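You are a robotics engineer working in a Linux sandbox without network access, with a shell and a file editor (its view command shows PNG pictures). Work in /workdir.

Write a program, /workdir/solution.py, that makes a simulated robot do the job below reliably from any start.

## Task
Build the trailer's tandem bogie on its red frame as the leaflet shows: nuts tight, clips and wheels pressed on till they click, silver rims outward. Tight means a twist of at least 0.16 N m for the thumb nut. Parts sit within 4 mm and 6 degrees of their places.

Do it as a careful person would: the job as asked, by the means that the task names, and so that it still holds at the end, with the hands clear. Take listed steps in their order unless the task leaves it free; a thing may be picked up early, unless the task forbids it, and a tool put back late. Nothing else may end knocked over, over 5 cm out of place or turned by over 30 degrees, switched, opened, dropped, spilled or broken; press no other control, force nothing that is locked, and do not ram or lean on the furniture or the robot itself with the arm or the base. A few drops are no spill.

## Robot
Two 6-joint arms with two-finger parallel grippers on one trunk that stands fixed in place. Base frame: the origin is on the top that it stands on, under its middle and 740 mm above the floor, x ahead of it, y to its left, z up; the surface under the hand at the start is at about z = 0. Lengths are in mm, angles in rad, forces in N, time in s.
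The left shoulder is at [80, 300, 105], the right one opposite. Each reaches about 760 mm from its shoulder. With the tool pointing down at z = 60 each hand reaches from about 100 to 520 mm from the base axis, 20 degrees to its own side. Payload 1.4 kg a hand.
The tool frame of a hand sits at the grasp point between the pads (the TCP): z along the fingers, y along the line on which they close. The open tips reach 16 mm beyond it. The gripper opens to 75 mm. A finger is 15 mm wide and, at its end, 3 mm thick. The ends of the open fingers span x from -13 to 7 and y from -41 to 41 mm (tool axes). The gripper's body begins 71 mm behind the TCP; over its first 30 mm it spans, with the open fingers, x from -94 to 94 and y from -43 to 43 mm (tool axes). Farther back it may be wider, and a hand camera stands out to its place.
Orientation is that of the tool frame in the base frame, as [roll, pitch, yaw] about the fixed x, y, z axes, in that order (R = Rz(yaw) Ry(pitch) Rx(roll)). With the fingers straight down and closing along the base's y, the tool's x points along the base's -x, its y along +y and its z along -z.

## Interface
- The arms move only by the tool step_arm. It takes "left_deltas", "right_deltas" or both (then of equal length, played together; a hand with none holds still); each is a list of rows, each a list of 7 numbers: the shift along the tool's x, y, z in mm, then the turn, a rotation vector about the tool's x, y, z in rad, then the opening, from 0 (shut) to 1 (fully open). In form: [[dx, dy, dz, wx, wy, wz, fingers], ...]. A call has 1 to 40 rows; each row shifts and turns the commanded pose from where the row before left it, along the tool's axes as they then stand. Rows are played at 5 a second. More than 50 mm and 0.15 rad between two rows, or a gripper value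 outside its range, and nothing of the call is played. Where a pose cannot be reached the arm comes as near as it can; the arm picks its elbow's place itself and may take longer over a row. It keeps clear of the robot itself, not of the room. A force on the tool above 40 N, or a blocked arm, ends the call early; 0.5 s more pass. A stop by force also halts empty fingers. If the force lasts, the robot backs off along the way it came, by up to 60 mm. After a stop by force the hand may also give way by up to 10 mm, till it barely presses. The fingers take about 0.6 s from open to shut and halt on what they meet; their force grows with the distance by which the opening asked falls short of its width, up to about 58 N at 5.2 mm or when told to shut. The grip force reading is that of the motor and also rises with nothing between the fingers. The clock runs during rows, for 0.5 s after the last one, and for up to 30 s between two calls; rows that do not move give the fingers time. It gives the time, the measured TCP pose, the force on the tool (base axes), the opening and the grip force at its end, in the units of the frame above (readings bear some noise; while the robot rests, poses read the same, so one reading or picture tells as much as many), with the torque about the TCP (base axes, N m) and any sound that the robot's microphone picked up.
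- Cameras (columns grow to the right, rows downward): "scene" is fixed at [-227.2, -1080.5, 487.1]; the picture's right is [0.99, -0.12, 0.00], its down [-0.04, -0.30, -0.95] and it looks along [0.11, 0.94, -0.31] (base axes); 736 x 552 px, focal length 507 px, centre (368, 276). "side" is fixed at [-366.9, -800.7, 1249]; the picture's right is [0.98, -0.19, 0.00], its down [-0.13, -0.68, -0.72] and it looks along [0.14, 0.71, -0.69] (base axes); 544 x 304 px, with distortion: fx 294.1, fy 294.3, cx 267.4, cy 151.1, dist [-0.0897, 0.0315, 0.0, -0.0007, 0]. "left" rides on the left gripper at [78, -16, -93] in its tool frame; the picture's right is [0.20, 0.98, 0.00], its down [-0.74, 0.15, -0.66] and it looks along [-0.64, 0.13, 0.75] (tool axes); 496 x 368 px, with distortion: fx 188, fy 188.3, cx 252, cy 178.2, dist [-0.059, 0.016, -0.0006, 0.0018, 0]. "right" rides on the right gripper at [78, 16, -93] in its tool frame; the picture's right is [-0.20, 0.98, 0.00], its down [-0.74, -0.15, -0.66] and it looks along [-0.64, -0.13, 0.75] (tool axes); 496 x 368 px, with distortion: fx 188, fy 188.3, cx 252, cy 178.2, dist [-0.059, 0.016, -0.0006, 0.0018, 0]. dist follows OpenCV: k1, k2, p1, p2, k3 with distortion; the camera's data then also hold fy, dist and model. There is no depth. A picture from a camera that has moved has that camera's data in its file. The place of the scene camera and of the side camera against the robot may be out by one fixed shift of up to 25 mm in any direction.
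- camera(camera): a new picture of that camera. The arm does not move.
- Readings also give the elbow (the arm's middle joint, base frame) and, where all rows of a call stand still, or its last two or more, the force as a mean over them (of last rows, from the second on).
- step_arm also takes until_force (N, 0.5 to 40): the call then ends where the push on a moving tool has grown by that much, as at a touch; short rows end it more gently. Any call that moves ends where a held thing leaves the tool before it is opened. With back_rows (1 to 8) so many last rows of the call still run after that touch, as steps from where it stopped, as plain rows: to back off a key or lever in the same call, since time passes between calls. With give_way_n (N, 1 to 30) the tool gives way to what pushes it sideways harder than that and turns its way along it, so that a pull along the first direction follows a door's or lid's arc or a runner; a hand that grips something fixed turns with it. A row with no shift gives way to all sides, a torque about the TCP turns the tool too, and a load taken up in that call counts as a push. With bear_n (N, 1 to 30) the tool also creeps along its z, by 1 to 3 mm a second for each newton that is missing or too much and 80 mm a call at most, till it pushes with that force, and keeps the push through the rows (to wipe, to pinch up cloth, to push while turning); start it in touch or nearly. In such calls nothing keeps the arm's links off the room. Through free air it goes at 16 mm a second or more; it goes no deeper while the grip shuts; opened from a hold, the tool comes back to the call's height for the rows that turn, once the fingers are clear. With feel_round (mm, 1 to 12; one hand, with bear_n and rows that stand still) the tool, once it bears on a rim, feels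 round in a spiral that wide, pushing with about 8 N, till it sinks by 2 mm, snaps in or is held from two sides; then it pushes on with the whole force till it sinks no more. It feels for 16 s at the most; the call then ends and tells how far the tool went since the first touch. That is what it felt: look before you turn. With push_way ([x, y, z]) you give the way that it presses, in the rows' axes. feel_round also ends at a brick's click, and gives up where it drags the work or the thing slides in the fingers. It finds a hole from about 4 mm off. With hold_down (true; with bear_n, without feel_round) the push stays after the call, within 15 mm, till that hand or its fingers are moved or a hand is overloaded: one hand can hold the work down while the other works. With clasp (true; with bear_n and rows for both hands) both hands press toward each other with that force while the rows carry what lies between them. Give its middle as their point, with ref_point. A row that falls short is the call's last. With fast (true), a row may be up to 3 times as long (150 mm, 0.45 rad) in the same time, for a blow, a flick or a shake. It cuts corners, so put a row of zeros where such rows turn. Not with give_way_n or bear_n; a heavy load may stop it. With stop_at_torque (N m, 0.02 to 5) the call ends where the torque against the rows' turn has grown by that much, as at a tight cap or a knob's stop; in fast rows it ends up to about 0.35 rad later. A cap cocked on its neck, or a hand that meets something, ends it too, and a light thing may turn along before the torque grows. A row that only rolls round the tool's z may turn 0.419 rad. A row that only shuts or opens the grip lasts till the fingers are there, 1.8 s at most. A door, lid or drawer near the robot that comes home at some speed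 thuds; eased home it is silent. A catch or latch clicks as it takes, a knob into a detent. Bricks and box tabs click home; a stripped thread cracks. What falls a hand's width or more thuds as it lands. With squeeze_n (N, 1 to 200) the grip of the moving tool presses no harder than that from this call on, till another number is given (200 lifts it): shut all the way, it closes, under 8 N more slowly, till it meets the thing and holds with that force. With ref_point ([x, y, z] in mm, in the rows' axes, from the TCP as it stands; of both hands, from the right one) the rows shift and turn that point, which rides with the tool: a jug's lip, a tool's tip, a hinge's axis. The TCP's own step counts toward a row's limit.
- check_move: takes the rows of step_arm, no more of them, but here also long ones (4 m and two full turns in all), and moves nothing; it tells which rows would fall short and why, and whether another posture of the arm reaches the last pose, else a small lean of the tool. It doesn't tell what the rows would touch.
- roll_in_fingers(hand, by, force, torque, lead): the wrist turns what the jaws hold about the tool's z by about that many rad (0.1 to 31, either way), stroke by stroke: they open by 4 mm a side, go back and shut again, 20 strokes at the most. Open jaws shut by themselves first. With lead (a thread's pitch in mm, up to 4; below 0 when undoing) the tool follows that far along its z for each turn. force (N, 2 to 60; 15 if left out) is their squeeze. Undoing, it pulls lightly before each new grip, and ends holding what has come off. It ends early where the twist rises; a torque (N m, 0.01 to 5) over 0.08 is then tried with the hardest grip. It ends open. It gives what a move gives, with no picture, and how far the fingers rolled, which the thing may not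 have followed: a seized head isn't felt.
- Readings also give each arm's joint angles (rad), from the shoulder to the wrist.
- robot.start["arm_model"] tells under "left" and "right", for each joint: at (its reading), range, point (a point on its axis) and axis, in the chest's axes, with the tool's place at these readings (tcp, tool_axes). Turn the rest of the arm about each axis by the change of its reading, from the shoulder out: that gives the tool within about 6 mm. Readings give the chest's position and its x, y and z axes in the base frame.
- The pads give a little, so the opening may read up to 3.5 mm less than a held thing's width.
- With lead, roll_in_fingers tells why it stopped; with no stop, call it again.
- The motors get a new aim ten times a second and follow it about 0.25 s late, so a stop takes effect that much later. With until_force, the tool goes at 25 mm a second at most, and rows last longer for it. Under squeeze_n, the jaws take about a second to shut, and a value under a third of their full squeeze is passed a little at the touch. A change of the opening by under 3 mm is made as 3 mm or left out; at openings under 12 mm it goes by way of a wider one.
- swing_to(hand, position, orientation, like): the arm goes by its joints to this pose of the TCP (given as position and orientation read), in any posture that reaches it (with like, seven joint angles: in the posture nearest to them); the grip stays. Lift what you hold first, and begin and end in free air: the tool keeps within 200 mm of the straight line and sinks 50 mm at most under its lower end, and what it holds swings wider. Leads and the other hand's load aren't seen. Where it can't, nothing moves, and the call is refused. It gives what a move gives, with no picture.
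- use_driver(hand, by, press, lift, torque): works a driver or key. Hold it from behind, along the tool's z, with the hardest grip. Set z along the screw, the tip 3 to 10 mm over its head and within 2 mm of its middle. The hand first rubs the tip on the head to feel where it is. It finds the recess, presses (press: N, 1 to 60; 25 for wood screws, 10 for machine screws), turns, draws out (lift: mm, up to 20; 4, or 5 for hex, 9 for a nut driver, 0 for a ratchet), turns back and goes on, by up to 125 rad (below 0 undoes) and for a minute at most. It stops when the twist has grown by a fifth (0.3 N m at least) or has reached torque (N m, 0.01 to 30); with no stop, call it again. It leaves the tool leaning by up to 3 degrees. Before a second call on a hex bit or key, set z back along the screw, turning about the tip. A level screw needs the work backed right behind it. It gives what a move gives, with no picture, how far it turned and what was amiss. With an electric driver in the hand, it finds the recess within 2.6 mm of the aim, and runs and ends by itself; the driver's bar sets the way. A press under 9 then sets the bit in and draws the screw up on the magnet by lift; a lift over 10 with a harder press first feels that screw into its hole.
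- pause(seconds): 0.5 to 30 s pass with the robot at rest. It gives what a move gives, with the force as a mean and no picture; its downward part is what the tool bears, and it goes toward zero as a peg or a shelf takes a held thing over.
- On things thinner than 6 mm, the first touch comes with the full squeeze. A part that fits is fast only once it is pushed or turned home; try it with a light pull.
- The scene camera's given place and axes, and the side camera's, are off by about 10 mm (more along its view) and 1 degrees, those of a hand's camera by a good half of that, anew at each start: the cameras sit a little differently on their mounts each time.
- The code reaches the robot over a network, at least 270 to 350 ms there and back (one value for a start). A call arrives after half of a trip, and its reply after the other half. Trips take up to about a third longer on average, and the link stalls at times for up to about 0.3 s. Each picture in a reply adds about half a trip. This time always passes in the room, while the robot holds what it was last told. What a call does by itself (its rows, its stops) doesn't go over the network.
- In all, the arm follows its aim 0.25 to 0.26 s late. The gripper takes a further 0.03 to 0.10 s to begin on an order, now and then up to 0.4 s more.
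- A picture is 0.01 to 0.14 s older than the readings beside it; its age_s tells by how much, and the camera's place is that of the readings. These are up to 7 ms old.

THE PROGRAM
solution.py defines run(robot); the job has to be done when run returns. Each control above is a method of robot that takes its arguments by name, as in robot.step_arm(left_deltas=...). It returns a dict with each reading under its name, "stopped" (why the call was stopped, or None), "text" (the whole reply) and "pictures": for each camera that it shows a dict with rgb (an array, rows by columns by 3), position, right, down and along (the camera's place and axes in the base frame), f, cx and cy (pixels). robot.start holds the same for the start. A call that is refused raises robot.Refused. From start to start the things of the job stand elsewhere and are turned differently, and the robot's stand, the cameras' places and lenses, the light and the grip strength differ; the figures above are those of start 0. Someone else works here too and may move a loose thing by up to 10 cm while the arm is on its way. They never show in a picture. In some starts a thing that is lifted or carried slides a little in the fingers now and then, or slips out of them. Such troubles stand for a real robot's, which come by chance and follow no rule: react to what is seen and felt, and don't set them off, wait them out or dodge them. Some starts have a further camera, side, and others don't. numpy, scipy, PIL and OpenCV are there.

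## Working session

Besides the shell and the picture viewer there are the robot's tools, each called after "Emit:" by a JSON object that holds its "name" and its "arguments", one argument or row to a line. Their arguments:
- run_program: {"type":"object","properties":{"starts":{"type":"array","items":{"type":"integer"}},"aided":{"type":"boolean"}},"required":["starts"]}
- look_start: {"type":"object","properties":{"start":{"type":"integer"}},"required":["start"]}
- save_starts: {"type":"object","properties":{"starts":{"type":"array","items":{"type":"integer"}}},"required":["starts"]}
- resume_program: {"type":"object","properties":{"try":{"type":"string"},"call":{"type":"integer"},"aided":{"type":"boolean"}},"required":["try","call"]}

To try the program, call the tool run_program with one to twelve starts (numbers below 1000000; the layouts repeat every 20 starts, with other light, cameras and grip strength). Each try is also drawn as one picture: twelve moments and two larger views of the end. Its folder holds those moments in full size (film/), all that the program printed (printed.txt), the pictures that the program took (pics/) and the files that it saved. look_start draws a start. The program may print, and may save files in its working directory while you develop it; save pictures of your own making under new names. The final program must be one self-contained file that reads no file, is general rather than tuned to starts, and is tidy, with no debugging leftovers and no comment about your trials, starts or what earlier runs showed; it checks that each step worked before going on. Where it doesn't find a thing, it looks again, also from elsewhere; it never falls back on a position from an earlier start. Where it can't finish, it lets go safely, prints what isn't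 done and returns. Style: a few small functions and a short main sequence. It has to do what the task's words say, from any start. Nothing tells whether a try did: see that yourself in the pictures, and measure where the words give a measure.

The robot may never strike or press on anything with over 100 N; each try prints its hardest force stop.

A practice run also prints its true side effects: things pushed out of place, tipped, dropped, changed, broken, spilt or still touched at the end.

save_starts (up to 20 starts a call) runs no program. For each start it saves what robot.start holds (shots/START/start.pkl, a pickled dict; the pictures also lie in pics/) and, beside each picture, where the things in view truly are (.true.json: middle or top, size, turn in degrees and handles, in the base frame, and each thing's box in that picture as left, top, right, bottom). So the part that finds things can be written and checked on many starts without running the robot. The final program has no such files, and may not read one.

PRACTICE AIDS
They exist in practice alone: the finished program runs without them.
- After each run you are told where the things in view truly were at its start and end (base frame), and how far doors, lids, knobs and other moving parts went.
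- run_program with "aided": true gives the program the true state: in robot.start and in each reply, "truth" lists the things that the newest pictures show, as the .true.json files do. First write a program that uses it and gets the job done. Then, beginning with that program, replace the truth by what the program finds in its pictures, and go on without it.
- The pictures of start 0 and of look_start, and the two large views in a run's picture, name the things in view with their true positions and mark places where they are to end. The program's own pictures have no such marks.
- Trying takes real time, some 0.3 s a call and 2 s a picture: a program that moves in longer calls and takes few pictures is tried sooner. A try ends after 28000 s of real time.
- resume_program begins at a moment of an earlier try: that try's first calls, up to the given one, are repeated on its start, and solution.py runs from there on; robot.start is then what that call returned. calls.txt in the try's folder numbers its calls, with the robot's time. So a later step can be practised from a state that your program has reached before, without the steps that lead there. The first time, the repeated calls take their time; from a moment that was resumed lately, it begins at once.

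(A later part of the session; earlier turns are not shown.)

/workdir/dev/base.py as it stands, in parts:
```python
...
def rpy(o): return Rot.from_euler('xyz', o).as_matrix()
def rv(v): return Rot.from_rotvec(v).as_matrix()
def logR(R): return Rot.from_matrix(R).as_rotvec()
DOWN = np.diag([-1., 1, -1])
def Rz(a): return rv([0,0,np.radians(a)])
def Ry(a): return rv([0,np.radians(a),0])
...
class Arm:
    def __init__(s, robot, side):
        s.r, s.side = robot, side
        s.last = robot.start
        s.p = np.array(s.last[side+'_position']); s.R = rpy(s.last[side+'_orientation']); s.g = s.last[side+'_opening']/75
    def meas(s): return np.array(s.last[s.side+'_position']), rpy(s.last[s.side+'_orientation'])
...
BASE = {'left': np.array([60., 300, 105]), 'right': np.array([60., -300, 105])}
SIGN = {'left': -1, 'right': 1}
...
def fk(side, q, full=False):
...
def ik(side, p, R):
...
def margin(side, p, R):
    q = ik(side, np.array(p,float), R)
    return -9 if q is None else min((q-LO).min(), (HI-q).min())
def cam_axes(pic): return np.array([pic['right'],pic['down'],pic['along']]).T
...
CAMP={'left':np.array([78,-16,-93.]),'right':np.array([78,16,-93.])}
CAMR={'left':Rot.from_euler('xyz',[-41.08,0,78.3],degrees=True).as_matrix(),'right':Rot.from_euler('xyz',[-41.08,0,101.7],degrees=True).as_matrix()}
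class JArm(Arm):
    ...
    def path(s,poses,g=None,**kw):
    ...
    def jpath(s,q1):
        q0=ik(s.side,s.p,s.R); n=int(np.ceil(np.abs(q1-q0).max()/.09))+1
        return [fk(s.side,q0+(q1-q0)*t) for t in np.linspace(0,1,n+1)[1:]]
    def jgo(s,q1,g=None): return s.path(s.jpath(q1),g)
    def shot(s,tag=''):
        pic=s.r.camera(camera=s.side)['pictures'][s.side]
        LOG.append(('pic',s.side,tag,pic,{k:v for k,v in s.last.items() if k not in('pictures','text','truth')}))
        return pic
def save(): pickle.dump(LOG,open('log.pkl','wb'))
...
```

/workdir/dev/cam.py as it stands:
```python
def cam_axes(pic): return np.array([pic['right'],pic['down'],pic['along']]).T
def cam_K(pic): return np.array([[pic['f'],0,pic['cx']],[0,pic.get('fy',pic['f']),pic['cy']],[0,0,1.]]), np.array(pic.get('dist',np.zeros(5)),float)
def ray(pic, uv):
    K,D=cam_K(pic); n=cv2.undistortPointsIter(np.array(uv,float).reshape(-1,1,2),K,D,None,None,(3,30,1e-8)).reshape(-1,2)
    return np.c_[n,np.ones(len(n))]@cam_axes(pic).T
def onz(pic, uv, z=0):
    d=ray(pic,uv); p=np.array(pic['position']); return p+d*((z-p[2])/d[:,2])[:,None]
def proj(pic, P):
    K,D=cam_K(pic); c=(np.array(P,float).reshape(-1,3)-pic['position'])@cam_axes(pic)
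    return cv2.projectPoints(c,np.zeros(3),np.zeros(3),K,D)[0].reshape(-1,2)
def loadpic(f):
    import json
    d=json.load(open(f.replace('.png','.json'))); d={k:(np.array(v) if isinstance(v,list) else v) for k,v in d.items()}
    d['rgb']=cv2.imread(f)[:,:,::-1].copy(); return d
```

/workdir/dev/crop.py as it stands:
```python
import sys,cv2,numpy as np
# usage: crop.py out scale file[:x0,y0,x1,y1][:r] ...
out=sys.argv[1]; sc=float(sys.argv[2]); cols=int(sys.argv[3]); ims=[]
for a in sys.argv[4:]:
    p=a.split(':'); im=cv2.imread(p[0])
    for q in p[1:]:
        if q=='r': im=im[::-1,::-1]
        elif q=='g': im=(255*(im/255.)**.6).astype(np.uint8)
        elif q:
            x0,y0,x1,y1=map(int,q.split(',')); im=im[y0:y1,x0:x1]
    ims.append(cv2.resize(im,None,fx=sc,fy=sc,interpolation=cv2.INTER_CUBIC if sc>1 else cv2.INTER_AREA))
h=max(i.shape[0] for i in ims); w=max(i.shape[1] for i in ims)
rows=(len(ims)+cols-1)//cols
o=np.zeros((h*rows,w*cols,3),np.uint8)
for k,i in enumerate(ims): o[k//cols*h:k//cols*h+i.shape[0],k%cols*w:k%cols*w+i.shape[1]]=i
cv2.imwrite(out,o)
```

View /workdir/dev/v.png

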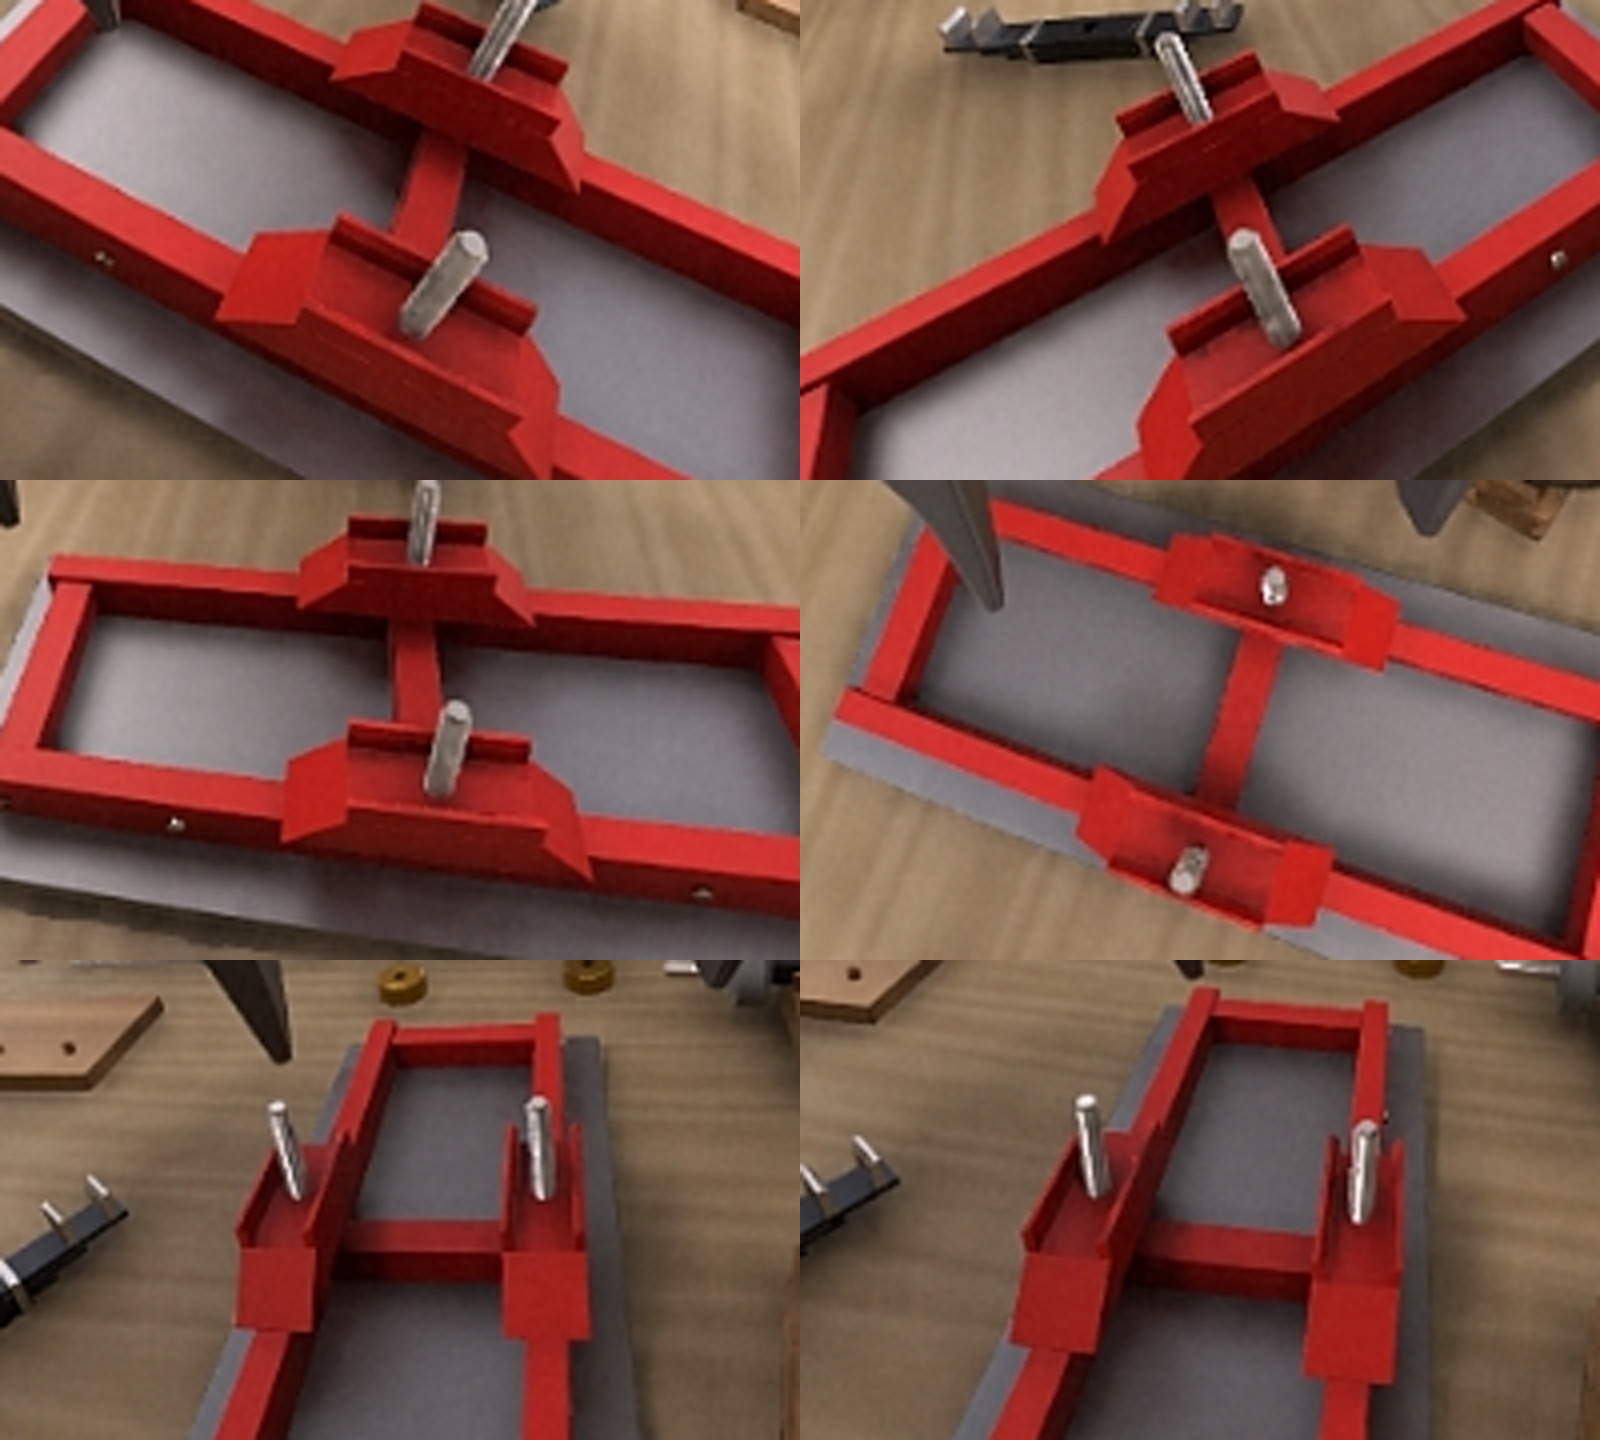

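```bash
cd /workdir
cat > dev/vis.py <<'E'
from scipy.spatial import ConvexHull
def pose(R=np.eye(3), p=(0, 0, 0)):
    T = np.eye(4); T[:3, :3] = R; T[:3, 3] = p; return T
def inv(T): return pose(T[:3, :3].T, -T[:3, :3].T @ T[:3, 3])
def apply(T, P): return np.asarray(P) @ T[:3, :3].T + T[:3, 3]
def twist(x): return pose(rv(x[3:]), x[:3])
def untwist(T): return np.r_[T[:3, 3], logR(T[:3, :3])]
def box(x, y, z): return np.array([[a, b, c] for a in x for b in y for c in z], float)
def drum(r, z, at=(0, 0), n=32):
    a = np.arange(n) * 2 * np.pi / n
    return np.array([[at[0] + k * np.cos(t), at[1] + k * np.sin(t), h] for k, h in zip(np.broadcast_to(r, len(z)), z) for t in a])
class Model:
    def __init__(s, solids, step=2., keep=None):
        s.solids = [np.asarray(p, float) for p, _ in solids]; s.paints = [c for _, c in solids]
        hulls = [ConvexHull(p) for p in s.solids]
        planes = [np.unique(h.equations.round(5), axis=0) for h in hulls]
        n = max(map(len, planes))
        s.planes = np.array([np.resize(p, (n, 4)) for p in planes])
        rows = []; s.src = []
        for k, h in enumerate(hulls):
            for f, (tri, nb) in enumerate(zip(h.simplices, h.neighbors)):
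                for j, g in enumerate(nb):
                    n1, n2 = h.equations[f, :3], h.equations[g, :3]
                    if g < f or n1 @ n2 > .9999: continue
                    ia, ib = np.delete(tri, j); a, b = h.points[ia], h.points[ib]
                    L = np.linalg.norm(b - a); m = max(1, int(round(L / step)))
                    for t in (np.arange(m) + .5) / m:
                        rows.append([*(a + t * (b - a)), *((b - a) / L), *n1, *n2, k, L / m]); s.src.append((k, ia, ib, t))
        rows = np.array(rows); own = rows[:, 12].astype(int)
        depth = (rows[:, :3] @ s.planes[..., :3].transpose(0, 2, 1) + s.planes[:, None, :, 3]).max(2)
        same = np.array(s.paints)[:, None] == np.array(s.paints)[own]
        depth[own, np.arange(len(own))] = 9
        ok = (depth > np.where(same, .02, -.02)).all(0)
        if keep: ok &= keep(rows[:, :3])
        rows = rows[ok]; s.src = [x for x, o in zip(s.src, ok) if o]
        s.P, s.D, s.N1, s.N2, s.own, s.len = rows[:, :3], rows[:, 3:6], rows[:, 6:9], rows[:, 9:12], own[ok], rows[:, 13]
        s.sharp = (s.N1 * s.N2).sum(1) < .9
    def hides(s, eye, P, slack=.15):
        d = eye - P; L = np.linalg.norm(d, axis=1)
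        N = s.planes[..., :3].astype(np.float32)
        a = N @ P.T.astype(np.float32) + (s.planes[..., 3:] + slack).astype(np.float32); b = N @ (d / L[:, None]).T.astype(np.float32)
        t = -a / np.where(np.abs(b) < 1e-6, 1e-6, b)
        t0 = np.where(b < -1e-6, t, 0).max(1); t1 = np.where(b >= -1e-6, t, 1e9).min(1)
        return (np.maximum(t0, 0) < np.minimum(t1, L)).any(0)
    def edges(s, eye):
        e = eye - s.P; e /= np.linalg.norm(e, axis=1)[:, None]
        f1, f2 = (s.N1 * e).sum(1), (s.N2 * e).sum(1)
        rim = (f1 > 0) != (f2 > 0)
        i = np.flatnonzero(rim | (s.sharp & (f1 > .1) & (f2 > .1)))
        i = i[~s.hides(eye, s.P[i])]
        return i, rim[i]
class View:
    def __init__(s, pic, T=None):
        s.T = pose(cam_axes(pic), pic['position']) if T is None else T
        U,_,V=np.linalg.svd(s.T[:3,:3]); s.T[:3,:3]=U@V
        s.rgb = pic['rgb'].astype(np.float32); s.f = np.array([pic['f'], pic.get('fy', pic['f'])]); s.c = np.array([pic['cx'], pic['cy']]) - .5
        s.k = pic.get('dist', np.zeros(5)); s.cover = []
    def pix(s, C):
        n = C[..., :2] / np.maximum(C[..., 2:], 1); x, y = n[..., 0], n[..., 1]; r = np.minimum(x * x + y * y, 4); k = s.k
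        w = 1 + r * (k[0] + r * (k[1] + r * k[4]))
        return np.stack([x * w + 2 * k[2] * x * y + k[3] * (r + 2 * x * x), y * w + k[2] * (r + 2 * y * y) + 2 * k[3] * x * y], -1) * s.f + s.c
    def project(s, P): return s.pix(apply(inv(s.T), P))
def sample(img, uv):
    return cv2.remap(img, uv[..., 0].astype(np.float32), uv[..., 1].astype(np.float32), cv2.INTER_CUBIC, borderMode=cv2.BORDER_REPLICATE)
def visible(model, T, v):
    i, rim = model.edges(apply(inv(T), v.T[:3, 3]))
    M = inv(v.T) @ T; C = apply(M, model.P[i]); uv = v.pix(C)
    ok = (C[:, 2] > 15) & (uv > 3).all(1) & (uv < np.array(v.rgb.shape[1::-1]) - 4).all(1)
    for m, Tm in v.cover:
        A = inv(Tm); ok &= ~m.hides(apply(A, v.T[:3, 3]), apply(A @ T, model.P[i]), -1.5)
    i, rim, C, uv = i[ok], rim[ok], C[ok], uv[ok]
    d = v.pix(C + .1 * model.D[i] @ M[:3, :3].T) - uv; L = np.linalg.norm(d, axis=1) + 1e-9
    n = np.c_[-d[:, 1], d[:, 0]] / L[:, None]
    out = v.pix(C + .1 * (model.N1[i] + model.N2[i]) @ M[:3, :3].T) - uv
    n *= np.where((n * out).sum(1) < 0, -1, 1)[:, None]
    return i, rim, uv, n, L * 10 * model.len[i]
def search(v, uv, n, reach, score=None):
    s = np.arange(-reach - 1.5, reach + 1.6, .5)
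    at = uv[:, None] + s[None, :, None] * n[:, None]; t = np.c_[-n[:, 1], n[:, 0]][:, None] * .7
    C = (sample(v.rgb, at) + sample(v.rgb, at + t) + sample(v.rgb, at - t)) / 3
    g = np.linalg.norm(C[:, 3:] - C[:, :-3], axis=2) / 1.5; s = (s[3:] + s[:-3]) / 2
    peak = (g[:, 1:-1] >= g[:, 2:]) & (g[:, 1:-1] > g[:, :-2])
    q = np.sqrt(g[:, 1:-1]) * peak * np.exp(-(s[1:-1] / reach) ** 2)
    if score: q = q * score(uv[:, None] + s[None, 1:-1, None] * n[:, None])
    j = q.argmax(1) + 1; r = np.arange(len(uv))
    a, b, c = g[r, j - 1], g[r, j], g[r, j + 1]
    return s[j] + .25 * (a - c) / np.minimum(a - 2 * b + c, -1e-6), b * (q.max(1) > 0)
def draw(v, items, sc=3, roi=None):
    im = cv2.resize(v.rgb.astype(np.uint8)[:, :, ::-1], None, fx=sc, fy=sc, interpolation=cv2.INTER_CUBIC); U=[]
    for m, T in items:
        i, rim, uv, n, L = visible(m, T, v); U.append(uv)
        for p, r in zip(uv, rim): cv2.circle(im, tuple(int(round(x)) for x in (p + .5) * sc - .5), 1 if sc>4 else 0, (0, 255, 0) if r else (255, 255, 0), -1)
    if roi is not None:
        c = np.concatenate(U).mean(0) if len(roi) == 2 else roi[2:]
        im = cv2.getRectSubPix(im, (roi[0] * sc, roi[1] * sc), tuple(float(int(x * sc)) for x in c))
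    return im[::-1, ::-1]
def sheet(ims, cols, f='dev/v.png'):
    h = max(i.shape[0] for i in ims); w = max(i.shape[1] for i in ims); o = np.zeros((h * ((len(ims) + cols - 1) // cols), w * cols, 3), np.uint8)
    for k, i in enumerate(ims): o[k // cols * h:k // cols * h + i.shape[0], k % cols * w:k % cols * w + i.shape[1]] = i
    cv2.imwrite(f, o)
E
cat dev/xlib.py dev/kin.py dev/cam.py dev/xarm.py dev/vis.py > dev/base.py
cat > dev/geo.py <<'E'
from base import *
def bundle(make, par, free, groups, reaches, score=None, verbose=True, step=2., prior=None, keep=None):
    """groups: list of [views, T]; fits every T and the shape parameters"""
    for reach in reaches:
        m = Model(make(par), step, keep)
        dP = []
        for k in free:
            S = [np.asarray(p,float) for p, _ in make({**par, k: par[k] + .01})]
            dP.append((np.array([S[a][ia] * (1 - t) + S[a][ib] * t for a, ia, ib, t in m.src]) - m.P) / .01)
        nf = len(free); H = np.eye(nf + 6 * len(groups)) * 1e-3; g = np.zeros(len(H)); R = []
        H[:nf,:nf]+=np.eye(nf)*.3
        for gi, G in enumerate(groups):
            views, T = G[:2]; idx = np.r_[np.arange(nf), nf + 6 * gi + np.arange(6)]
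            for v in views:
                i, rim, uv, n, L = visible(m, T, v)
                if len(i) < 5: continue
                off, st = search(v, uv, n, reach, score and (lambda at: score(v, m, i, rim, n, at)))
                w = np.minimum(L, 3) * np.clip(st / 15, 0, 1) ** 2 / (1 + (off / (reach / 4)) ** 2) ** 2
                M = inv(v.T) @ T; P = m.P[i]
                d = [x[i] for x in dP] + [np.broadcast_to(e, P.shape) for e in np.eye(3)] + [np.cross(e, P) for e in np.eye(3)]
                J = np.array([((v.pix(apply(M, P + 1e-4 * x)) - uv) * n).sum(1) / 1e-4 for x in d]).T
                H[np.ix_(idx, idx)] += J.T @ (J * w[:, None]); g[idx] += J.T @ (w * off); R.append(np.median(np.abs(off[st>10])) if (st>10).any() else 9)
            if prior is not None:
                W = 1 / np.array(prior) ** 2; j = idx[nf:]; H[j, j] += W; g[j] += W * untwist(inv(T) @ G[2])
        x = np.linalg.solve(H, g)
        for k, dx in zip(free, x): par[k] += dx
        for gi, G in enumerate(groups): G[1] = G[1] @ twist(x[nf + 6 * gi:nf + 6 * gi + 6])
    if verbose: print({k: round(float(par[k]), 2) for k in free}, 'res', np.round(np.median(R), 2), np.round(max(R), 2))
    return Model(make(par), step, keep), R
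def frame(p):
    S = [(box((-55, 55), (-125, 125), (0, p['pl'])), 'plate')]
    for s in (-1, 1):
        x = s * p['x']
        S += [(box((x - p['rw'], x + p['rw']), (-p['rl'], p['rl']), (p['pl'], p['rh'])), 'red'),
              (np.r_[box((x - p['sw'], x + p['sw']), (-p['sb'], p['sb']), (p['rh'],)), box((x - p['sw'], x + p['sw']), (-p['st'], p['st']), (p['sh'],))], 'red'),
              (drum(p['sr'], (p['sh'], p['top']), (x, 0), 16), 'steel')]
        S += [(box((x + e * p['cw'], x + e * p['sw']), (-p['st'], p['st']), (p['sh'], p['ch'])), 'red') for e in (-1, 1)]
    S += [(box((-p['x'], p['x']), (y * p['cy'] - p['cr'], y * p['cy'] + p['cr']), (p['pl'], p['crh'])), 'red') for y in (-1, 0, 1)]
    return S
def redness(v):
    if not hasattr(v,'red'):
        c = v.rgb + 5; v.red = np.clip((np.log(c[..., 0] / np.maximum(c[..., 1],c[...,2])) - .4) / .4, 0, 1).astype(np.float32)
    return v.red
def redscore(v, m, i, rim, n, at):
    red = (np.array(m.paints)[m.own[i]] == 'red')[:, None]; r = redness(v)
    a, b = np.clip(sample(r, at - 2 * n[:, None]),0,1), np.clip(sample(r, at + 2 * n[:, None]),0,1)
    return np.where(red, np.where(rim[:, None], a * (1.15 - b), a * b), 1 - a)
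def coarse(m, T, v):
    im = np.zeros(v.rgb.shape[:2], np.float32)
    for p, c in zip(m.solids, m.paints):
        if c == 'red': cv2.fillConvexPoly(im, cv2.convexHull(v.project(apply(T, p)).round().astype(np.int32)), 1)
    sc = cv2.matchTemplate(cv2.copyMakeBorder(cv2.GaussianBlur(redness(v),(0,0),3), 40, 40, 40, 40, 0), im, cv2.TM_CCORR)
    dy, dx = np.array(np.unravel_index(sc.argmax(), sc.shape)) - 40
    d = apply(inv(v.T), T[:3, 3])[2]
    return pose(p=v.T[:3, :3] @ [dx * d / 188, dy * d / 188, 0]) @ T
E
cat > dev/t.py <<'E'
from geo import *
LOG=pickle.load(open('runs/004_start0/log.pkl','rb'))
P=[l for l in LOG if l[0]=='pic' and l[2]=='frame']
par=dict(pl=4,x=35,rw=6,rl=120,rh=24,sw=9.5,sb=34,st=21,sh=38,sr=3,top=70,cw=7.5,ch=43,cy=112,cr=6,crh=22)
F=pose(Rz(-89),[296,-6,0]); m=Model(frame(par))
G=[]
for l in P:
    v=View(l[3]); G.append([[v],coarse(m,F,v)])
bundle(frame,par,[],G,[12,10,8,6,5],redscore,step=4)
free=[k for k in par]
m,R=bundle(frame,par,['x','rl','cy','rw','cr'],G,[6,5,4,4],redscore,step=4)
m,R=bundle(frame,par,free,G,[5,4,4,3,3,3,2,2,2],redscore,step=3)
print(np.round(R,2))
pickle.dump((par,[g[1] for g in G]),open('dev/fr0.pkl','wb'))
sheet([draw(G[k][0][0],[(m,G[k][1])],3,(260,160)) for k in (23,3,6,30)],2)
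E
time python3 dev/t.py
```

```text
{} res 0.9 1.4
{'x': 34.02, 'rl': 116.02, 'cy': 106.83, 'rw': 4.71, 'cr': 5.68} res 0.43 0.8
{'pl': 0.44, 'x': 34.09, 'rw': 4.8, 'rl': 115.11, 'rh': 17.99, 'sw': 10.11, 'sb': 33.89, 'st': 20.01, 'sh': 32.22, 'sr': 2.94, 'top': 61.41, 'cw': 8.04, 'ch': 38.51, 'cy': 105.47, 'cr': 5.86, 'crh': 15.79} res 0.21 0.31
[0.18 0.2  0.22 0.13 0.18 0.18 0.16 0.15 0.22 0.25 0.17 0.18 0.18 0.13 0.2  0.14 0.16 0.12 0.18 0.2  0.18 0.16 0.19 0.16 0.25 0.23 0.19 0.25 0.23 0.25 0.2  0.27 0.24 0.22 0.23 0.24 0.25 0.27 0.22
 0.22 0.21 0.31 0.21 0.22 0.24 0.24 0.23 0.28]
real	0m8.272s
user	0m8.133s
sys	0m0.247s
```

View /workdir/dev/v.png

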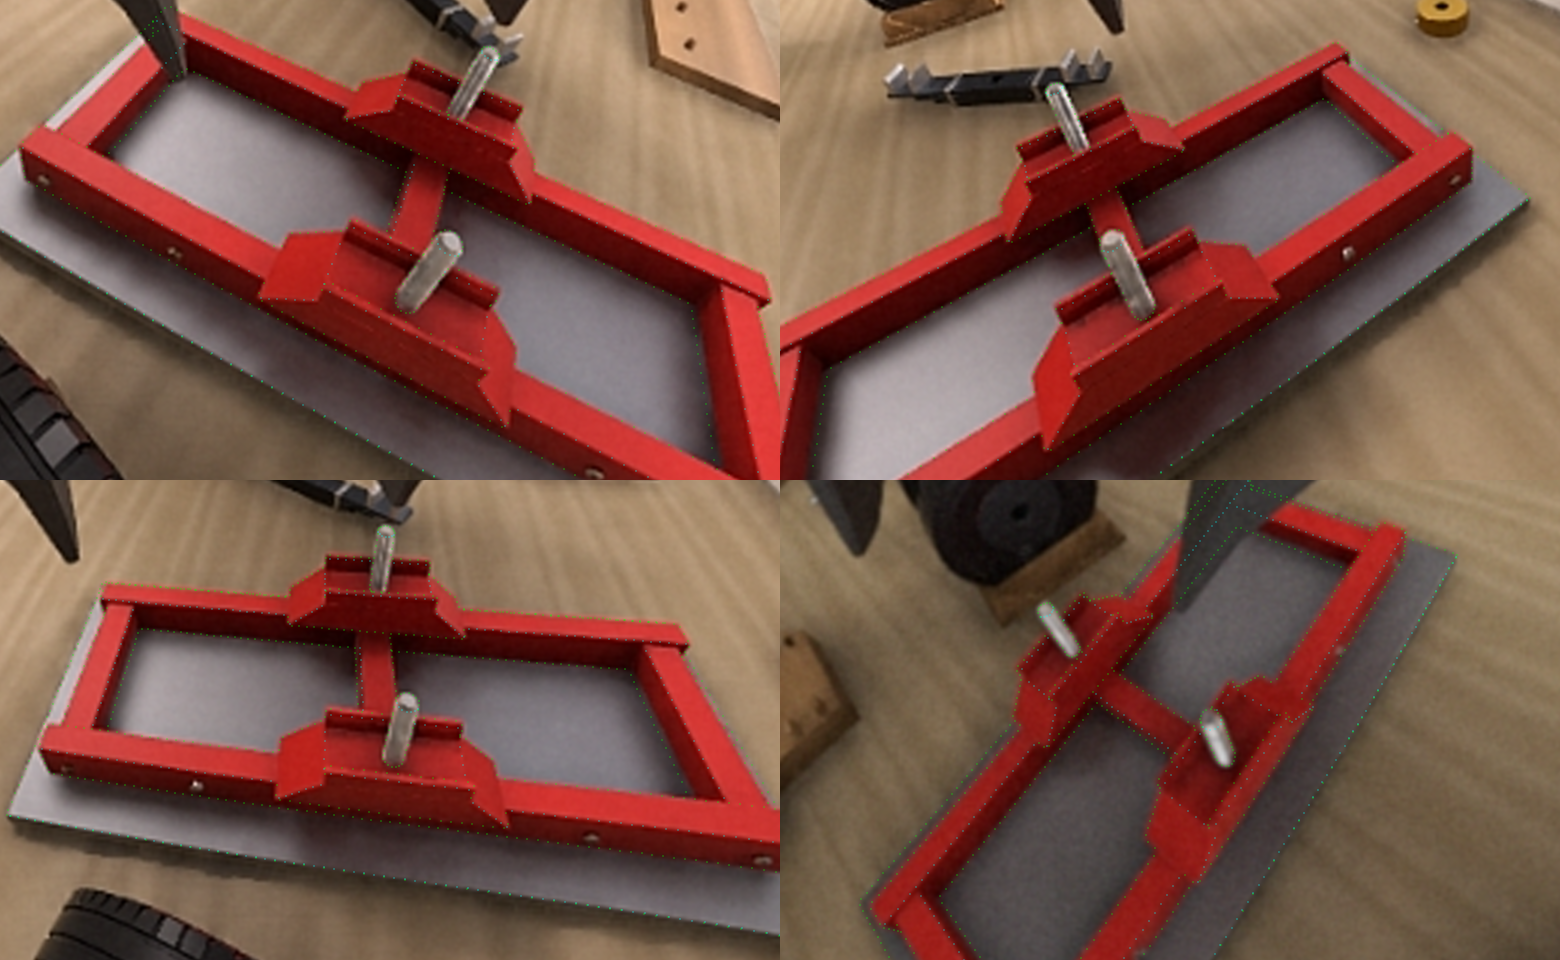

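```bash
cd /workdir; cat > dev/t.py <<'E'
from geo import *
from scipy.optimize import least_squares
LOG=pickle.load(open('runs/004_start0/log.pkl','rb'))
P=[l for l in LOG if l[0]=='pic' and l[2]=='frame']
par0,Ts=pickle.load(open('dev/fr0.pkl','rb'))
par=dict(pl=8,x=34,rw=5,rl=115,rh=26,sw=10,sb=34,st=20,sh=40,sr=3,top=69.5,cw=8,ch=46,cy=105.5,cr=6,crh=24)
G=[[[View(l[3])],T@pose(p=[0,0,-7.8])] for l,T in zip(P,Ts)]
keep=lambda P:P[:,2]>7.9
m,R=bundle(frame,par,[k for k in par if k!='pl'],G,[3,3,2,2,2,2,2],redscore,step=2,keep=keep)
F=pose(Rz(-89),[296,-6,0])
D=[]
for l,g in zip(P,G):
    C=F@inv(g[1])@g[0][0].T; side=l[1]
    T=pose(rpy(l[4][side+'_orientation']),l[4][side+'_position'])
    D.append((side,np.delete(l[4][side+'_joint angles'],2),T,g[0][0].T,C,l[4][side+'_force']))
pickle.dump(D,open('dev/cal0.pkl','wb'))
for side,q,T,Cr,C,f in D[::3]:
    print(side,np.degrees(q).round(),'rep cam in tool',(inv(T)@Cr)[:3,3],'err',C[:3,3]-Cr[:3,3],np.degrees(logR(C[:3,:3]@Cr[:3,:3].T)))
E
python3 dev/t.py
```

```text
{'x': 34.11, 'rw': 4.8, 'rl': 115.15, 'rh': 25.52, 'sw': 10.14, 'sb': 33.88, 'st': 20.0, 'sh': 39.73, 'sr': 3.03, 'top': 68.65, 'cw': 8.38, 'ch': 46.3, 'cy': 105.47, 'cr': 5.87, 'crh': 23.3} res 0.21 0.29
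right [ 33. -10.  98.  85.  80.  44.] rep cam in tool [ 78.77  16.67 -94.37] err [ 2.58 16.98 -3.55] [-1.41 -0.61 -4.73]
right [ 36.  21.  79.  65.  69. -38.] rep cam in tool [ 76.74  16.5  -94.4 ] err [-21.34   5.07   0.31] [-1.83  0.16 -4.52]
right [ 53.  14.  86.  76.  74. -63.] rep cam in tool [ 76.5   16.39 -94.44] err [-20.68  -8.5   -0.07] [-2.04 -1.5  -4.7 ]
right [ 40.  -8. 105.  70.  78. 106.] rep cam in tool [ 78.56  15.11 -93.89] err [16.42  3.49 -3.68] [-0.54 -0.15 -4.8 ]
right [ 65.  -8.  97.  81. 108.  95.] rep cam in tool [ 78.5   15.16 -93.99] err [ 9.06 15.06 -3.7 ] [ 1.21 -2.11 -4.56]
right [ 40. -13.  99.  72.  84.   5.] rep cam in tool [ 77.33  17.56 -94.52] err [-12.97  15.34  -2.61] [-0.4  -0.24 -5.07]
right [ 44.  13.  81.  76.  96. 111.] rep cam in tool [ 78.01  16.26 -94.52] err [14.97  4.84 -1.93] [ 0.04 -1.5  -4.44]
right [48. 13. 69. 82. 83.  1.] rep cam in tool [ 77.39  17.1  -94.28] err [-16.65  15.56  -1.95] [-1.24 -0.6  -4.7 ]
left [33. 31. 72. 80. 72. 60.] rep cam in tool [ 77.49 -16.   -93.35] err [5.91 0.46 6.32] [-0.85  0.54 -0.37]
left [49. 23. 61. 84. 93. 13.] rep cam in tool [ 77.3  -16.28 -93.17] err [-1.61  2.91  4.04] [-0.15  2.07 -1.43]
left [ 61.   5. 100.  51.  96. -85.] rep cam in tool [ 77.35 -15.78 -93.05] err [ 5.43  8.98 -5.6 ] [ 2.    2.61 -1.85]
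left [44. 20. 78. 75. 82. 47.] rep cam in tool [ 77.49 -16.52 -93.14] err [1.03 1.53 4.36] [-0.48  1.02 -0.97]
left [37. 20. 85. 58. 62.  8.] rep cam in tool [ 77.46 -15.83 -93.22] err [-1.24  5.87  4.  ] [-1.26  1.33 -1.47]
left [ 33.  -8. 102.  69.  74.  96.] rep cam in tool [ 76.74 -16.08 -92.78] err [ 2.86 -1.23  5.1 ] [ 0.2   0.32 -1.26]
left [ 7.  4. 98. 76. 51. 81.] rep cam in tool [ 77.44 -15.94 -93.24] err [6.44 2.84 8.87] [-1.25 -0.61 -0.21]
left [ 74.  21.  76.  72. 105.   5.] rep cam in tool [ 77.73 -16.09 -93.12] err [-0.81  8.82 -2.21] [ 0.92  2.25 -1.57]
```

```bash
cd /workdir; cat > dev/calfit.py <<'E'
from geo import *
from scipy.optimize import least_squares
import sys
D=pickle.load(open(sys.argv[1],'rb'))
def grav(side,q):
    p,R,pts,ax=fk(side,q,True)
    ms=[(1.4,(pts[1]+pts[2])/2,2),(1.0,(pts[2]+pts[3])/2,3),(.45,pts[4],4),(.4,pts[4]+R@[0,0,30],5),(.7,p+R@[-40,0,-85],6)]
    return np.array([sum(np.cross(c-pts[j],[0,0,-9.81*m])@ax[j] for m,c,k in ms if j<k)/1000 for j in range(6)])
def cam(side,q,x):
    g=grav(side,q)
    p,R=fk(side,q+x[:6]+x[12:18]*g+x[24:30]*(q-[.7,.2,1.5,1.3,1.5,0]))
    B=pose(p=BASE[side]); 
    return B@twist(x[18:24])@inv(B)@pose(R,p)@pose(CAMR[side],CAMP[side])@twist(x[6:12])
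for side in ('right','left'):
    d=[a for a in D if a[0]==side]
    for name,sg,sb,ss in (('offs',1e-6,1e-6,1e-6),('offs+base',1e-6,1,1e-6),('offs+grav',1e-2,1e-6,1e-6),('grav+base',1e-2,1,1e-6),('all',1e-2,1,.02)):
        sig=np.r_[[.06]*6,[5]*3,[.012]*3,[sg]*6,np.array([2,2,2,.01,.01,.01])*sb,[ss]*6]
        def res(z,raw=False):
            x=z*sig; r=[]
            for _,q,T,Cr,C,f in d:
                M=cam(side,q,x); r.append(np.r_[C[:3,3]-M[:3,3],np.degrees(logR(C[:3,:3]@M[:3,:3].T))])
            return np.array(r) if raw else np.r_[(np.array(r)/[1,1,1,.25,.25,.25]).ravel(),z]
        z=least_squares(res,np.zeros(30)).x; x=z*sig
        print(side,name,'rms',res(z,1).std(0),'\n   off',np.degrees(x[:6]),'mount',x[6:9],np.degrees(x[9:12]),'g',np.degrees(x[13:17]),'base',x[18:21],np.degrees(x[21:24]),'sc',x[24:]*100)
E
python3 dev/calfit.py dev/cal0.pkl
```

```text
right offs rms [1.23 1.28 1.48 0.39 0.16 0.13] 
   off [ 0.93 -0.89  2.31 -1.87  2.37  5.31] mount [ 9.76  1.61 -3.85] [ 0.44 -0.11 -0.35] g [ 0. -0. -0. -0.] base [-0.  0.  0.] [-0. -0.  0.] sc [ 0.  0. -0.  0.  0. -0.]
right offs+base rms [0.56 0.98 0.78 0.17 0.14 0.14] 
   off [ 0.17  0.4   0.81 -0.92  1.65  4.79] mount [ 9.68  0.05 -1.57] [ 0.48 -0.04 -0.31] g [ 0.  0.  0. -0.] base [-3.43 -0.66 -1.54] [ 0.13 -1.01  0.  ] sc [-0.  0. -0.  0.  0.  0.]
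right offs+grav rms [1.09 1.26 1.07 0.31 0.23 0.13] 
   off [ 0.94 -1.53  4.38 -2.14  2.4   5.32] mount [ 9.86  2.14 -4.3 ] [ 0.46 -0.14 -0.37] g [ 0.1  -0.36  0.31 -0.98] base [-0.  0. -0.] [-0. -0.  0.] sc [ 0. -0. -0.  0.  0.  0.]
right grav+base rms [0.58 0.89 0.74 0.17 0.13 0.14] 
   off [ 0.19 -0.15  1.42 -1.14  1.66  4.81] mount [ 9.74  0.38 -1.88] [ 0.46 -0.06 -0.32] g [ 0.06 -0.04  0.13  0.03] base [-2.72  0.04 -1.31] [ 0.17 -1.02  0.01] sc [-0. -0.  0.  0. -0.  0.]
right all rms [0.55 0.86 0.71 0.17 0.14 0.14] 
   off [ 0.21 -0.23  1.48 -1.23  1.64  4.81] mount [ 9.79  0.31 -1.83] [ 0.46 -0.05 -0.32] g [ 0.08 -0.04  0.2  -0.01] base [-2.8  -0.24 -0.87] [ 0.18 -1.06  0.01] sc [-0.11 -0.04  0.5   0.66 -0.11  0.06]
left offs rms [1.   1.47 1.52 0.29 0.17 0.23] 
   off [-1.11  0.88 -0.53  1.39 -1.51 -1.86] mount [-4.36 -1.74 -4.59] [-0.49 -1.02 -0.54] g [ 0.  0. -0. -0.] base [-0.  0. -0.] [ 0. -0. -0.] sc [-0.  0. -0. -0.  0.  0.]
left offs+base rms [0.8  0.81 0.77 0.23 0.14 0.19] 
   off [-0.49  0.43  0.5   0.98 -2.31 -1.1 ] mount [-3.83 -0.45 -5.25] [-0.53 -0.98 -0.57] g [ 0.  0.  0. -0.] base [ 6.88  2.66 -0.54] [ 0.54 -0.88  0.01] sc [-0.  0. -0.  0.  0.  0.]
left offs+grav rms [0.94 1.43 1.49 0.28 0.15 0.23] 
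   off [-1.1   0.53 -2.95  1.52 -1.45 -1.85] mount [-4.4  -1.68 -4.55] [-0.51 -1.04 -0.56] g [ 0.05  0.45 -0.3  -0.38] base [-0.  0. -0.] [ 0. -0.  0.] sc [-0.  0.  0.  0.  0.  0.]
left grav+base rms [0.72 0.76 0.75 0.21 0.13 0.19] 
   off [-0.42 -0.1   0.09  0.89 -2.2  -1.05] mount [-3.91 -0.48 -5.18] [-0.53 -0.98 -0.57] g [0.06 0.12 0.03 0.03] base [ 7.46  2.24 -0.32] [ 0.4  -0.87  0.01] sc [-0.  0.  0.  0. -0.  0.]
left all rms [0.68 0.76 0.75 0.2  0.14 0.17] 
   off [-0.39  0.55 -0.69  0.78 -2.21 -1.04] mount [-3.93 -0.44 -5.13] [-0.53 -0.99 -0.58] g [-0.01  0.27  0.15  0.01] base [7.17 2.74 0.24] [ 0.39 -0.9   0.01] sc [-0.28  1.24  0.36  0.96 -0.06  0.09]
```

```bash
cd /workdir; cat > dev/t.py <<'E'
from geo import *
from scipy.optimize import least_squares
D=pickle.load(open('dev/cal0.pkl','rb'))
LOG=pickle.load(open('runs/004_start0/log.pkl','rb'))
cmd=[]
for k,l in enumerate(LOG):
    if l[0]=='pic' and l[2]=='frame': cmd.append(ik(l[1],LOG[k-1][2],LOG[k-1][3]))
def cam(side,q,x,e):
    p,R=fk(side,q+x[:6]+x[12:18]*np.tanh(e/.002))
    B=pose(p=BASE[side]); 
    return B@twist(x[18:24])@inv(B)@pose(R,p)@pose(CAMR[side],CAMP[side])@twist(x[6:12])
for side in ('right','left'):
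    d=[(*a,c) for a,c in zip(D,cmd) if a[0]==side]
    print(np.degrees(np.std([ik(side,a[2][:3,3],a[2][:3,:3])-a[1] for a in d],0)))
    for useik in (0,1):
      for sg in (1e-6,.01):
        sig=np.r_[[.06]*6,[5]*3,[.012]*3,[sg]*6,np.array([5,5,5,.02,.02,.02])]
        def res(z,raw=False):
            x=z*sig; r=[]
            for _,q,T,Cr,C,f,qc in d:
                if useik: q=ik(side,T[:3,3],T[:3,:3])
                M=cam(side,q,x,qc-q); 
                A=pose(p=[296,-6,30]); r.append(untwist(inv(A)@C@inv(M)@A)*[1,1,1,57,57,57])
            return np.array(r) if raw else np.r_[(np.array(r)/[.5,.5,.5,.2,.2,.2]).ravel(),z]
        z=least_squares(res,np.zeros(24)).x; x=z*sig
        print(side,useik,'rms',res(z,1).std(0),'\n   off',np.degrees(x[:6]),'mount',x[6:9],np.degrees(x[9:12]),'bl',np.degrees(x[12:18]),'base',x[18:21],np.degrees(x[21:24]))
E
python3 dev/t.py
```

```text
[0.06 0.05 0.08 0.07 0.06 0.06]
right 0 rms [0.63 0.61 0.63 0.19 0.14 0.14] 
   off [ 0.27  0.52  0.43 -0.68  1.68  4.91] mount [ 9.65 -0.1  -1.71] [ 0.42 -0.05 -0.3 ] bl [-0. -0.  0.  0. -0.  0.] base [-3.2  -1.49 -2.48] [ 0.12 -0.97  0.03]
right 0 rms [0.56 0.54 0.59 0.18 0.13 0.12] 
   off [ 0.13  0.68  0.28 -0.69  1.66  4.74] mount [ 9.76 -0.05 -1.68] [ 0.44 -0.03 -0.31] bl [-0.1   0.    0.02  0.02 -0.04  0.04] base [-4.4  -1.35 -2.44] [ 0.14 -0.98  0.01]
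right 1 rms [0.53 0.62 0.57 0.19 0.15 0.14] 
   off [ 0.31  0.6   0.42 -0.69  1.72  4.95] mount [ 9.61 -0.34 -1.51] [ 0.44 -0.03 -0.28] bl [-0.  0. -0.  0.  0.  0.] base [-3.24 -1.8  -2.06] [ 0.15 -0.99  0.03]
right 1 rms [0.44 0.56 0.53 0.18 0.14 0.11] 
   off [ 0.2   0.68  0.42 -0.78  1.71  4.81] mount [ 9.72 -0.06 -1.7 ] [ 0.46 -0.02 -0.29] bl [-0.09 -0.    0.    0.03 -0.03  0.03] base [-4.16 -1.55 -1.98] [ 0.17 -0.97  0.02]
[0.05 0.05 0.08 0.07 0.06 0.06]
left 0 rms [0.74 0.45 0.47 0.21 0.14 0.18] 
   off [-0.19  0.34  0.36  1.16 -2.36 -0.8 ] mount [-3.84 -0.63 -4.53] [-0.49 -0.97 -0.58] bl [-0. -0.  0.  0.  0. -0.] base [ 8.7   4.3  -0.93] [ 0.62 -0.99  0.02]
left 0 rms [0.56 0.41 0.42 0.2  0.14 0.15] 
   off [-0.15  0.51  0.34  1.02 -2.32 -0.78] mount [-3.79 -0.28 -5.22] [-0.48 -0.96 -0.58] bl [-0.12  0.02  0.05  0.05 -0.04 -0.01] base [ 8.39  4.6  -0.89] [ 0.59 -0.98  0.02]
left 1 rms [0.61 0.39 0.48 0.21 0.14 0.17] 
   off [-0.24  0.41  0.43  1.04 -2.38 -0.86] mount [-3.89 -0.75 -4.45] [-0.49 -0.97 -0.58] bl [-0.  0.  0.  0.  0. -0.] base [ 8.24  4.39 -0.27] [ 0.62 -1.    0.03]
left 1 rms [0.36 0.33 0.41 0.2  0.14 0.15] 
   off [-0.2   0.65  0.29  1.01 -2.33 -0.83] mount [-3.82 -0.59 -4.89] [-0.49 -0.97 -0.58] bl [-0.13  0.03  0.06  0.04 -0.07 -0.02] base [ 7.93  4.74 -0.45] [ 0.52 -1.03  0.02]
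```

```bash
cd /workdir; cat > dev/t.py <<'E'
from geo import *
from scipy.optimize import least_squares
D=pickle.load(open('dev/cal0.pkl','rb'))
X={}
def cam(side,q,x):
    p,R=fk(side,q+x[:6]); B=pose(p=BASE[side])
    return B@twist(x[12:18])@inv(B)@pose(R,p)@pose(CAMR[side],CAMP[side])@twist(x[6:12])
for side in ('right','left'):
    d=[a for a in D if a[0]==side]
    sig=np.r_[[.06]*6,[5]*3,[.012]*3,np.array([5,5,5,.02,.02,.02])]
    def res(z):
        r=[untwist(inv(pose(p=[296,-6,30]))@C@inv(cam(side,ik(side,T[:3,3],T[:3,:3]),z*sig))@pose(p=[296,-6,30]))*[1,1,1,57,57,57] for _,q,T,Cr,C,f in d]
        return np.r_[(np.array(r)/[.5,.5,.5,.2,.2,.2]).ravel(),z]
    X[side]=least_squares(res,np.zeros(18)).x*sig
pickle.dump(X,open('dev/X0.pkl','wb'))
E
python3 dev/t.py
cat >> dev/geo.py <<'E'
def tool_true(side,rd,x):
    p,R=fk(side,ik(side,np.array(rd[side+'_position']),rpy(rd[side+'_orientation']))+x[:6]); B=pose(p=BASE[side])
    return B@twist(x[12:18])@inv(B)@pose(R,p)
def cam_true(side,rd,x): return tool_true(side,rd,x)@pose(CAMR[side],CAMP[side])@twist(x[6:12])
E
cat > dev/e1.py <<'E'
HAND=np.array([[0,0,5,15],[0,35,5,15],[0,-35,5,15],[-20,40,-30,28],[-20,-40,-30,28],[-44,0,-90,60],[-44,45,-70,35],[-44,-45,-70,35],[78,0,-95,30],[30,0,-120,20],[-44,0,-160,45],[-44,0,-230,50]],float)
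def balls(side,p,R): return HAND[:,:3]@R.T+p
def gap(a,b): return (np.linalg.norm(a[:,None]-b[None],axis=2)-HAND[:,3][:,None]-HAND[:,3]).min()
def run(robot):
    L, R = JArm(robot,'left'), JArm(robot,'right')
    L.g=R.g=1
    rng=np.random.default_rng(1)
    park={s:ik(s,np.array([170,-SIGN[s]*440,160.]),Rz(-SIGN[s]*50)@DOWN) for s in BASE}
    home={s:ik(s,np.array([300,-SIGN[s]*300,150.]),DOWN) for s in BASE}
    wheels=np.array([[243,324],[259,-117],[237,267],[244,-173]])
    def clear(A,p,M,other):
        b=balls(A.side,p,M); low=b[:,2]-HAND[:,3]
        if low.min()<30: return False
        if ((np.linalg.norm(b[:,None,:2]-wheels,axis=2).min(1)<HAND[:,3]+60)&(low<105)).any(): return False
        if ((np.abs(b[:,1]+6)<70+HAND[:,3])&(np.abs(b[:,0]-296)<140+HAND[:,3])&(low<85)).any(): return False
        if ((b[:,0]+HAND[:,3]>510+.5*b[:,2])&(b[:,1]>-200)&(b[:,1]<290)).any(): return False
        if ((b[:,1]-HAND[:,3]<-340)&(low<100)).any(): return False
        if (b[:,0]-HAND[:,3]<60).any() and (np.abs(b[:,1])<120).any(): return False
        return gap(b,balls(other.side,other.p,other.R))>25
    def around(A,other,F,tag,N,dmin,dmax,spread=.3):
        n=0; dirs=[]
        for it in range(60000):
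            M=rv([*rng.normal(0,spread,2),0])@Rz(rng.uniform(-180,180))@DOWN
            c=np.array([rng.uniform(-.5,.5),rng.uniform(-.65,-.35),1]); c*=rng.uniform(dmin,dmax)/np.linalg.norm(c)
            p=F-M@(CAMP[A.side]+CAMR[A.side]@c); d=M@CAMR[A.side]@c; d/=np.linalg.norm(d)
            if margin(A.side,p,M)<.05 or not clear(A,p,M,other): continue
            if dirs and max(d@e for e in dirs)>np.cos(.6*(1-it/60000)): continue
            P=A.jpath(ik(A.side,p,M))
            if not all(clear(A,a,b,other) for a,b in P):
                P0=A.jpath(home[A.side]); sp,sR=A.p,A.R; A.p,A.R=P0[-1]; P=P0+A.jpath(ik(A.side,p,M)); A.p,A.R=sp,sR
                if not all(clear(A,a,b,other) for a,b in P): continue
            A.path(P); A.shot(tag); n+=1; dirs.append(d)
            if n==N: break
        print(tag,n)
        P=[(A.p+[0,0,z],A.R) for z in (20,40,60) if A.p[2]+z<150 and margin(A.side,A.p+[0,0,z],A.R)>0]
        if P: A.path(P)
        A.jgo(home[A.side])
    L.jgo(home['left']); R.jgo(home['right'])
    for k,(p,M) in enumerate((([330,60,215],Rz(-50)@Ry(-40)@DOWN),([330,60,240],Rz(-50)@Ry(-75)@Rz(70)@DOWN))):
        L.jgo(ik('left',np.array(p,float),M),1 if k==0 else .3)
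        around(R,L,L.p+L.R@[-20,0,-40],'hand',7,160,210,.7)
    L.jgo(home['left'],1); L.jgo(park['left'])
    around(R,L,np.array([263,142,11.]),'spring',7,125,160,.5)
    around(R,L,np.array([236,-311,16.]),'axle',5,140,170)
    around(R,L,np.array([477,40,6.]),'nut',4,130,160,.4)
    around(R,L,np.array([252,-145,50.]),'wheel',7,150,190,.6)
    R.jgo(park['right']); L.jgo(home['left'])
    around(L,R,np.array([223,420,7.]),'clip',5,130,150,.4)
    around(L,R,np.array([412,546,4.]),'washer',4,130,150,.4)
    around(L,R,np.array([484,436,11.]),'spring2',5,130,160,.5)
    save()
E
cat dev/base.py dev/e1.py > solution.py
```

```text
(no output)
```

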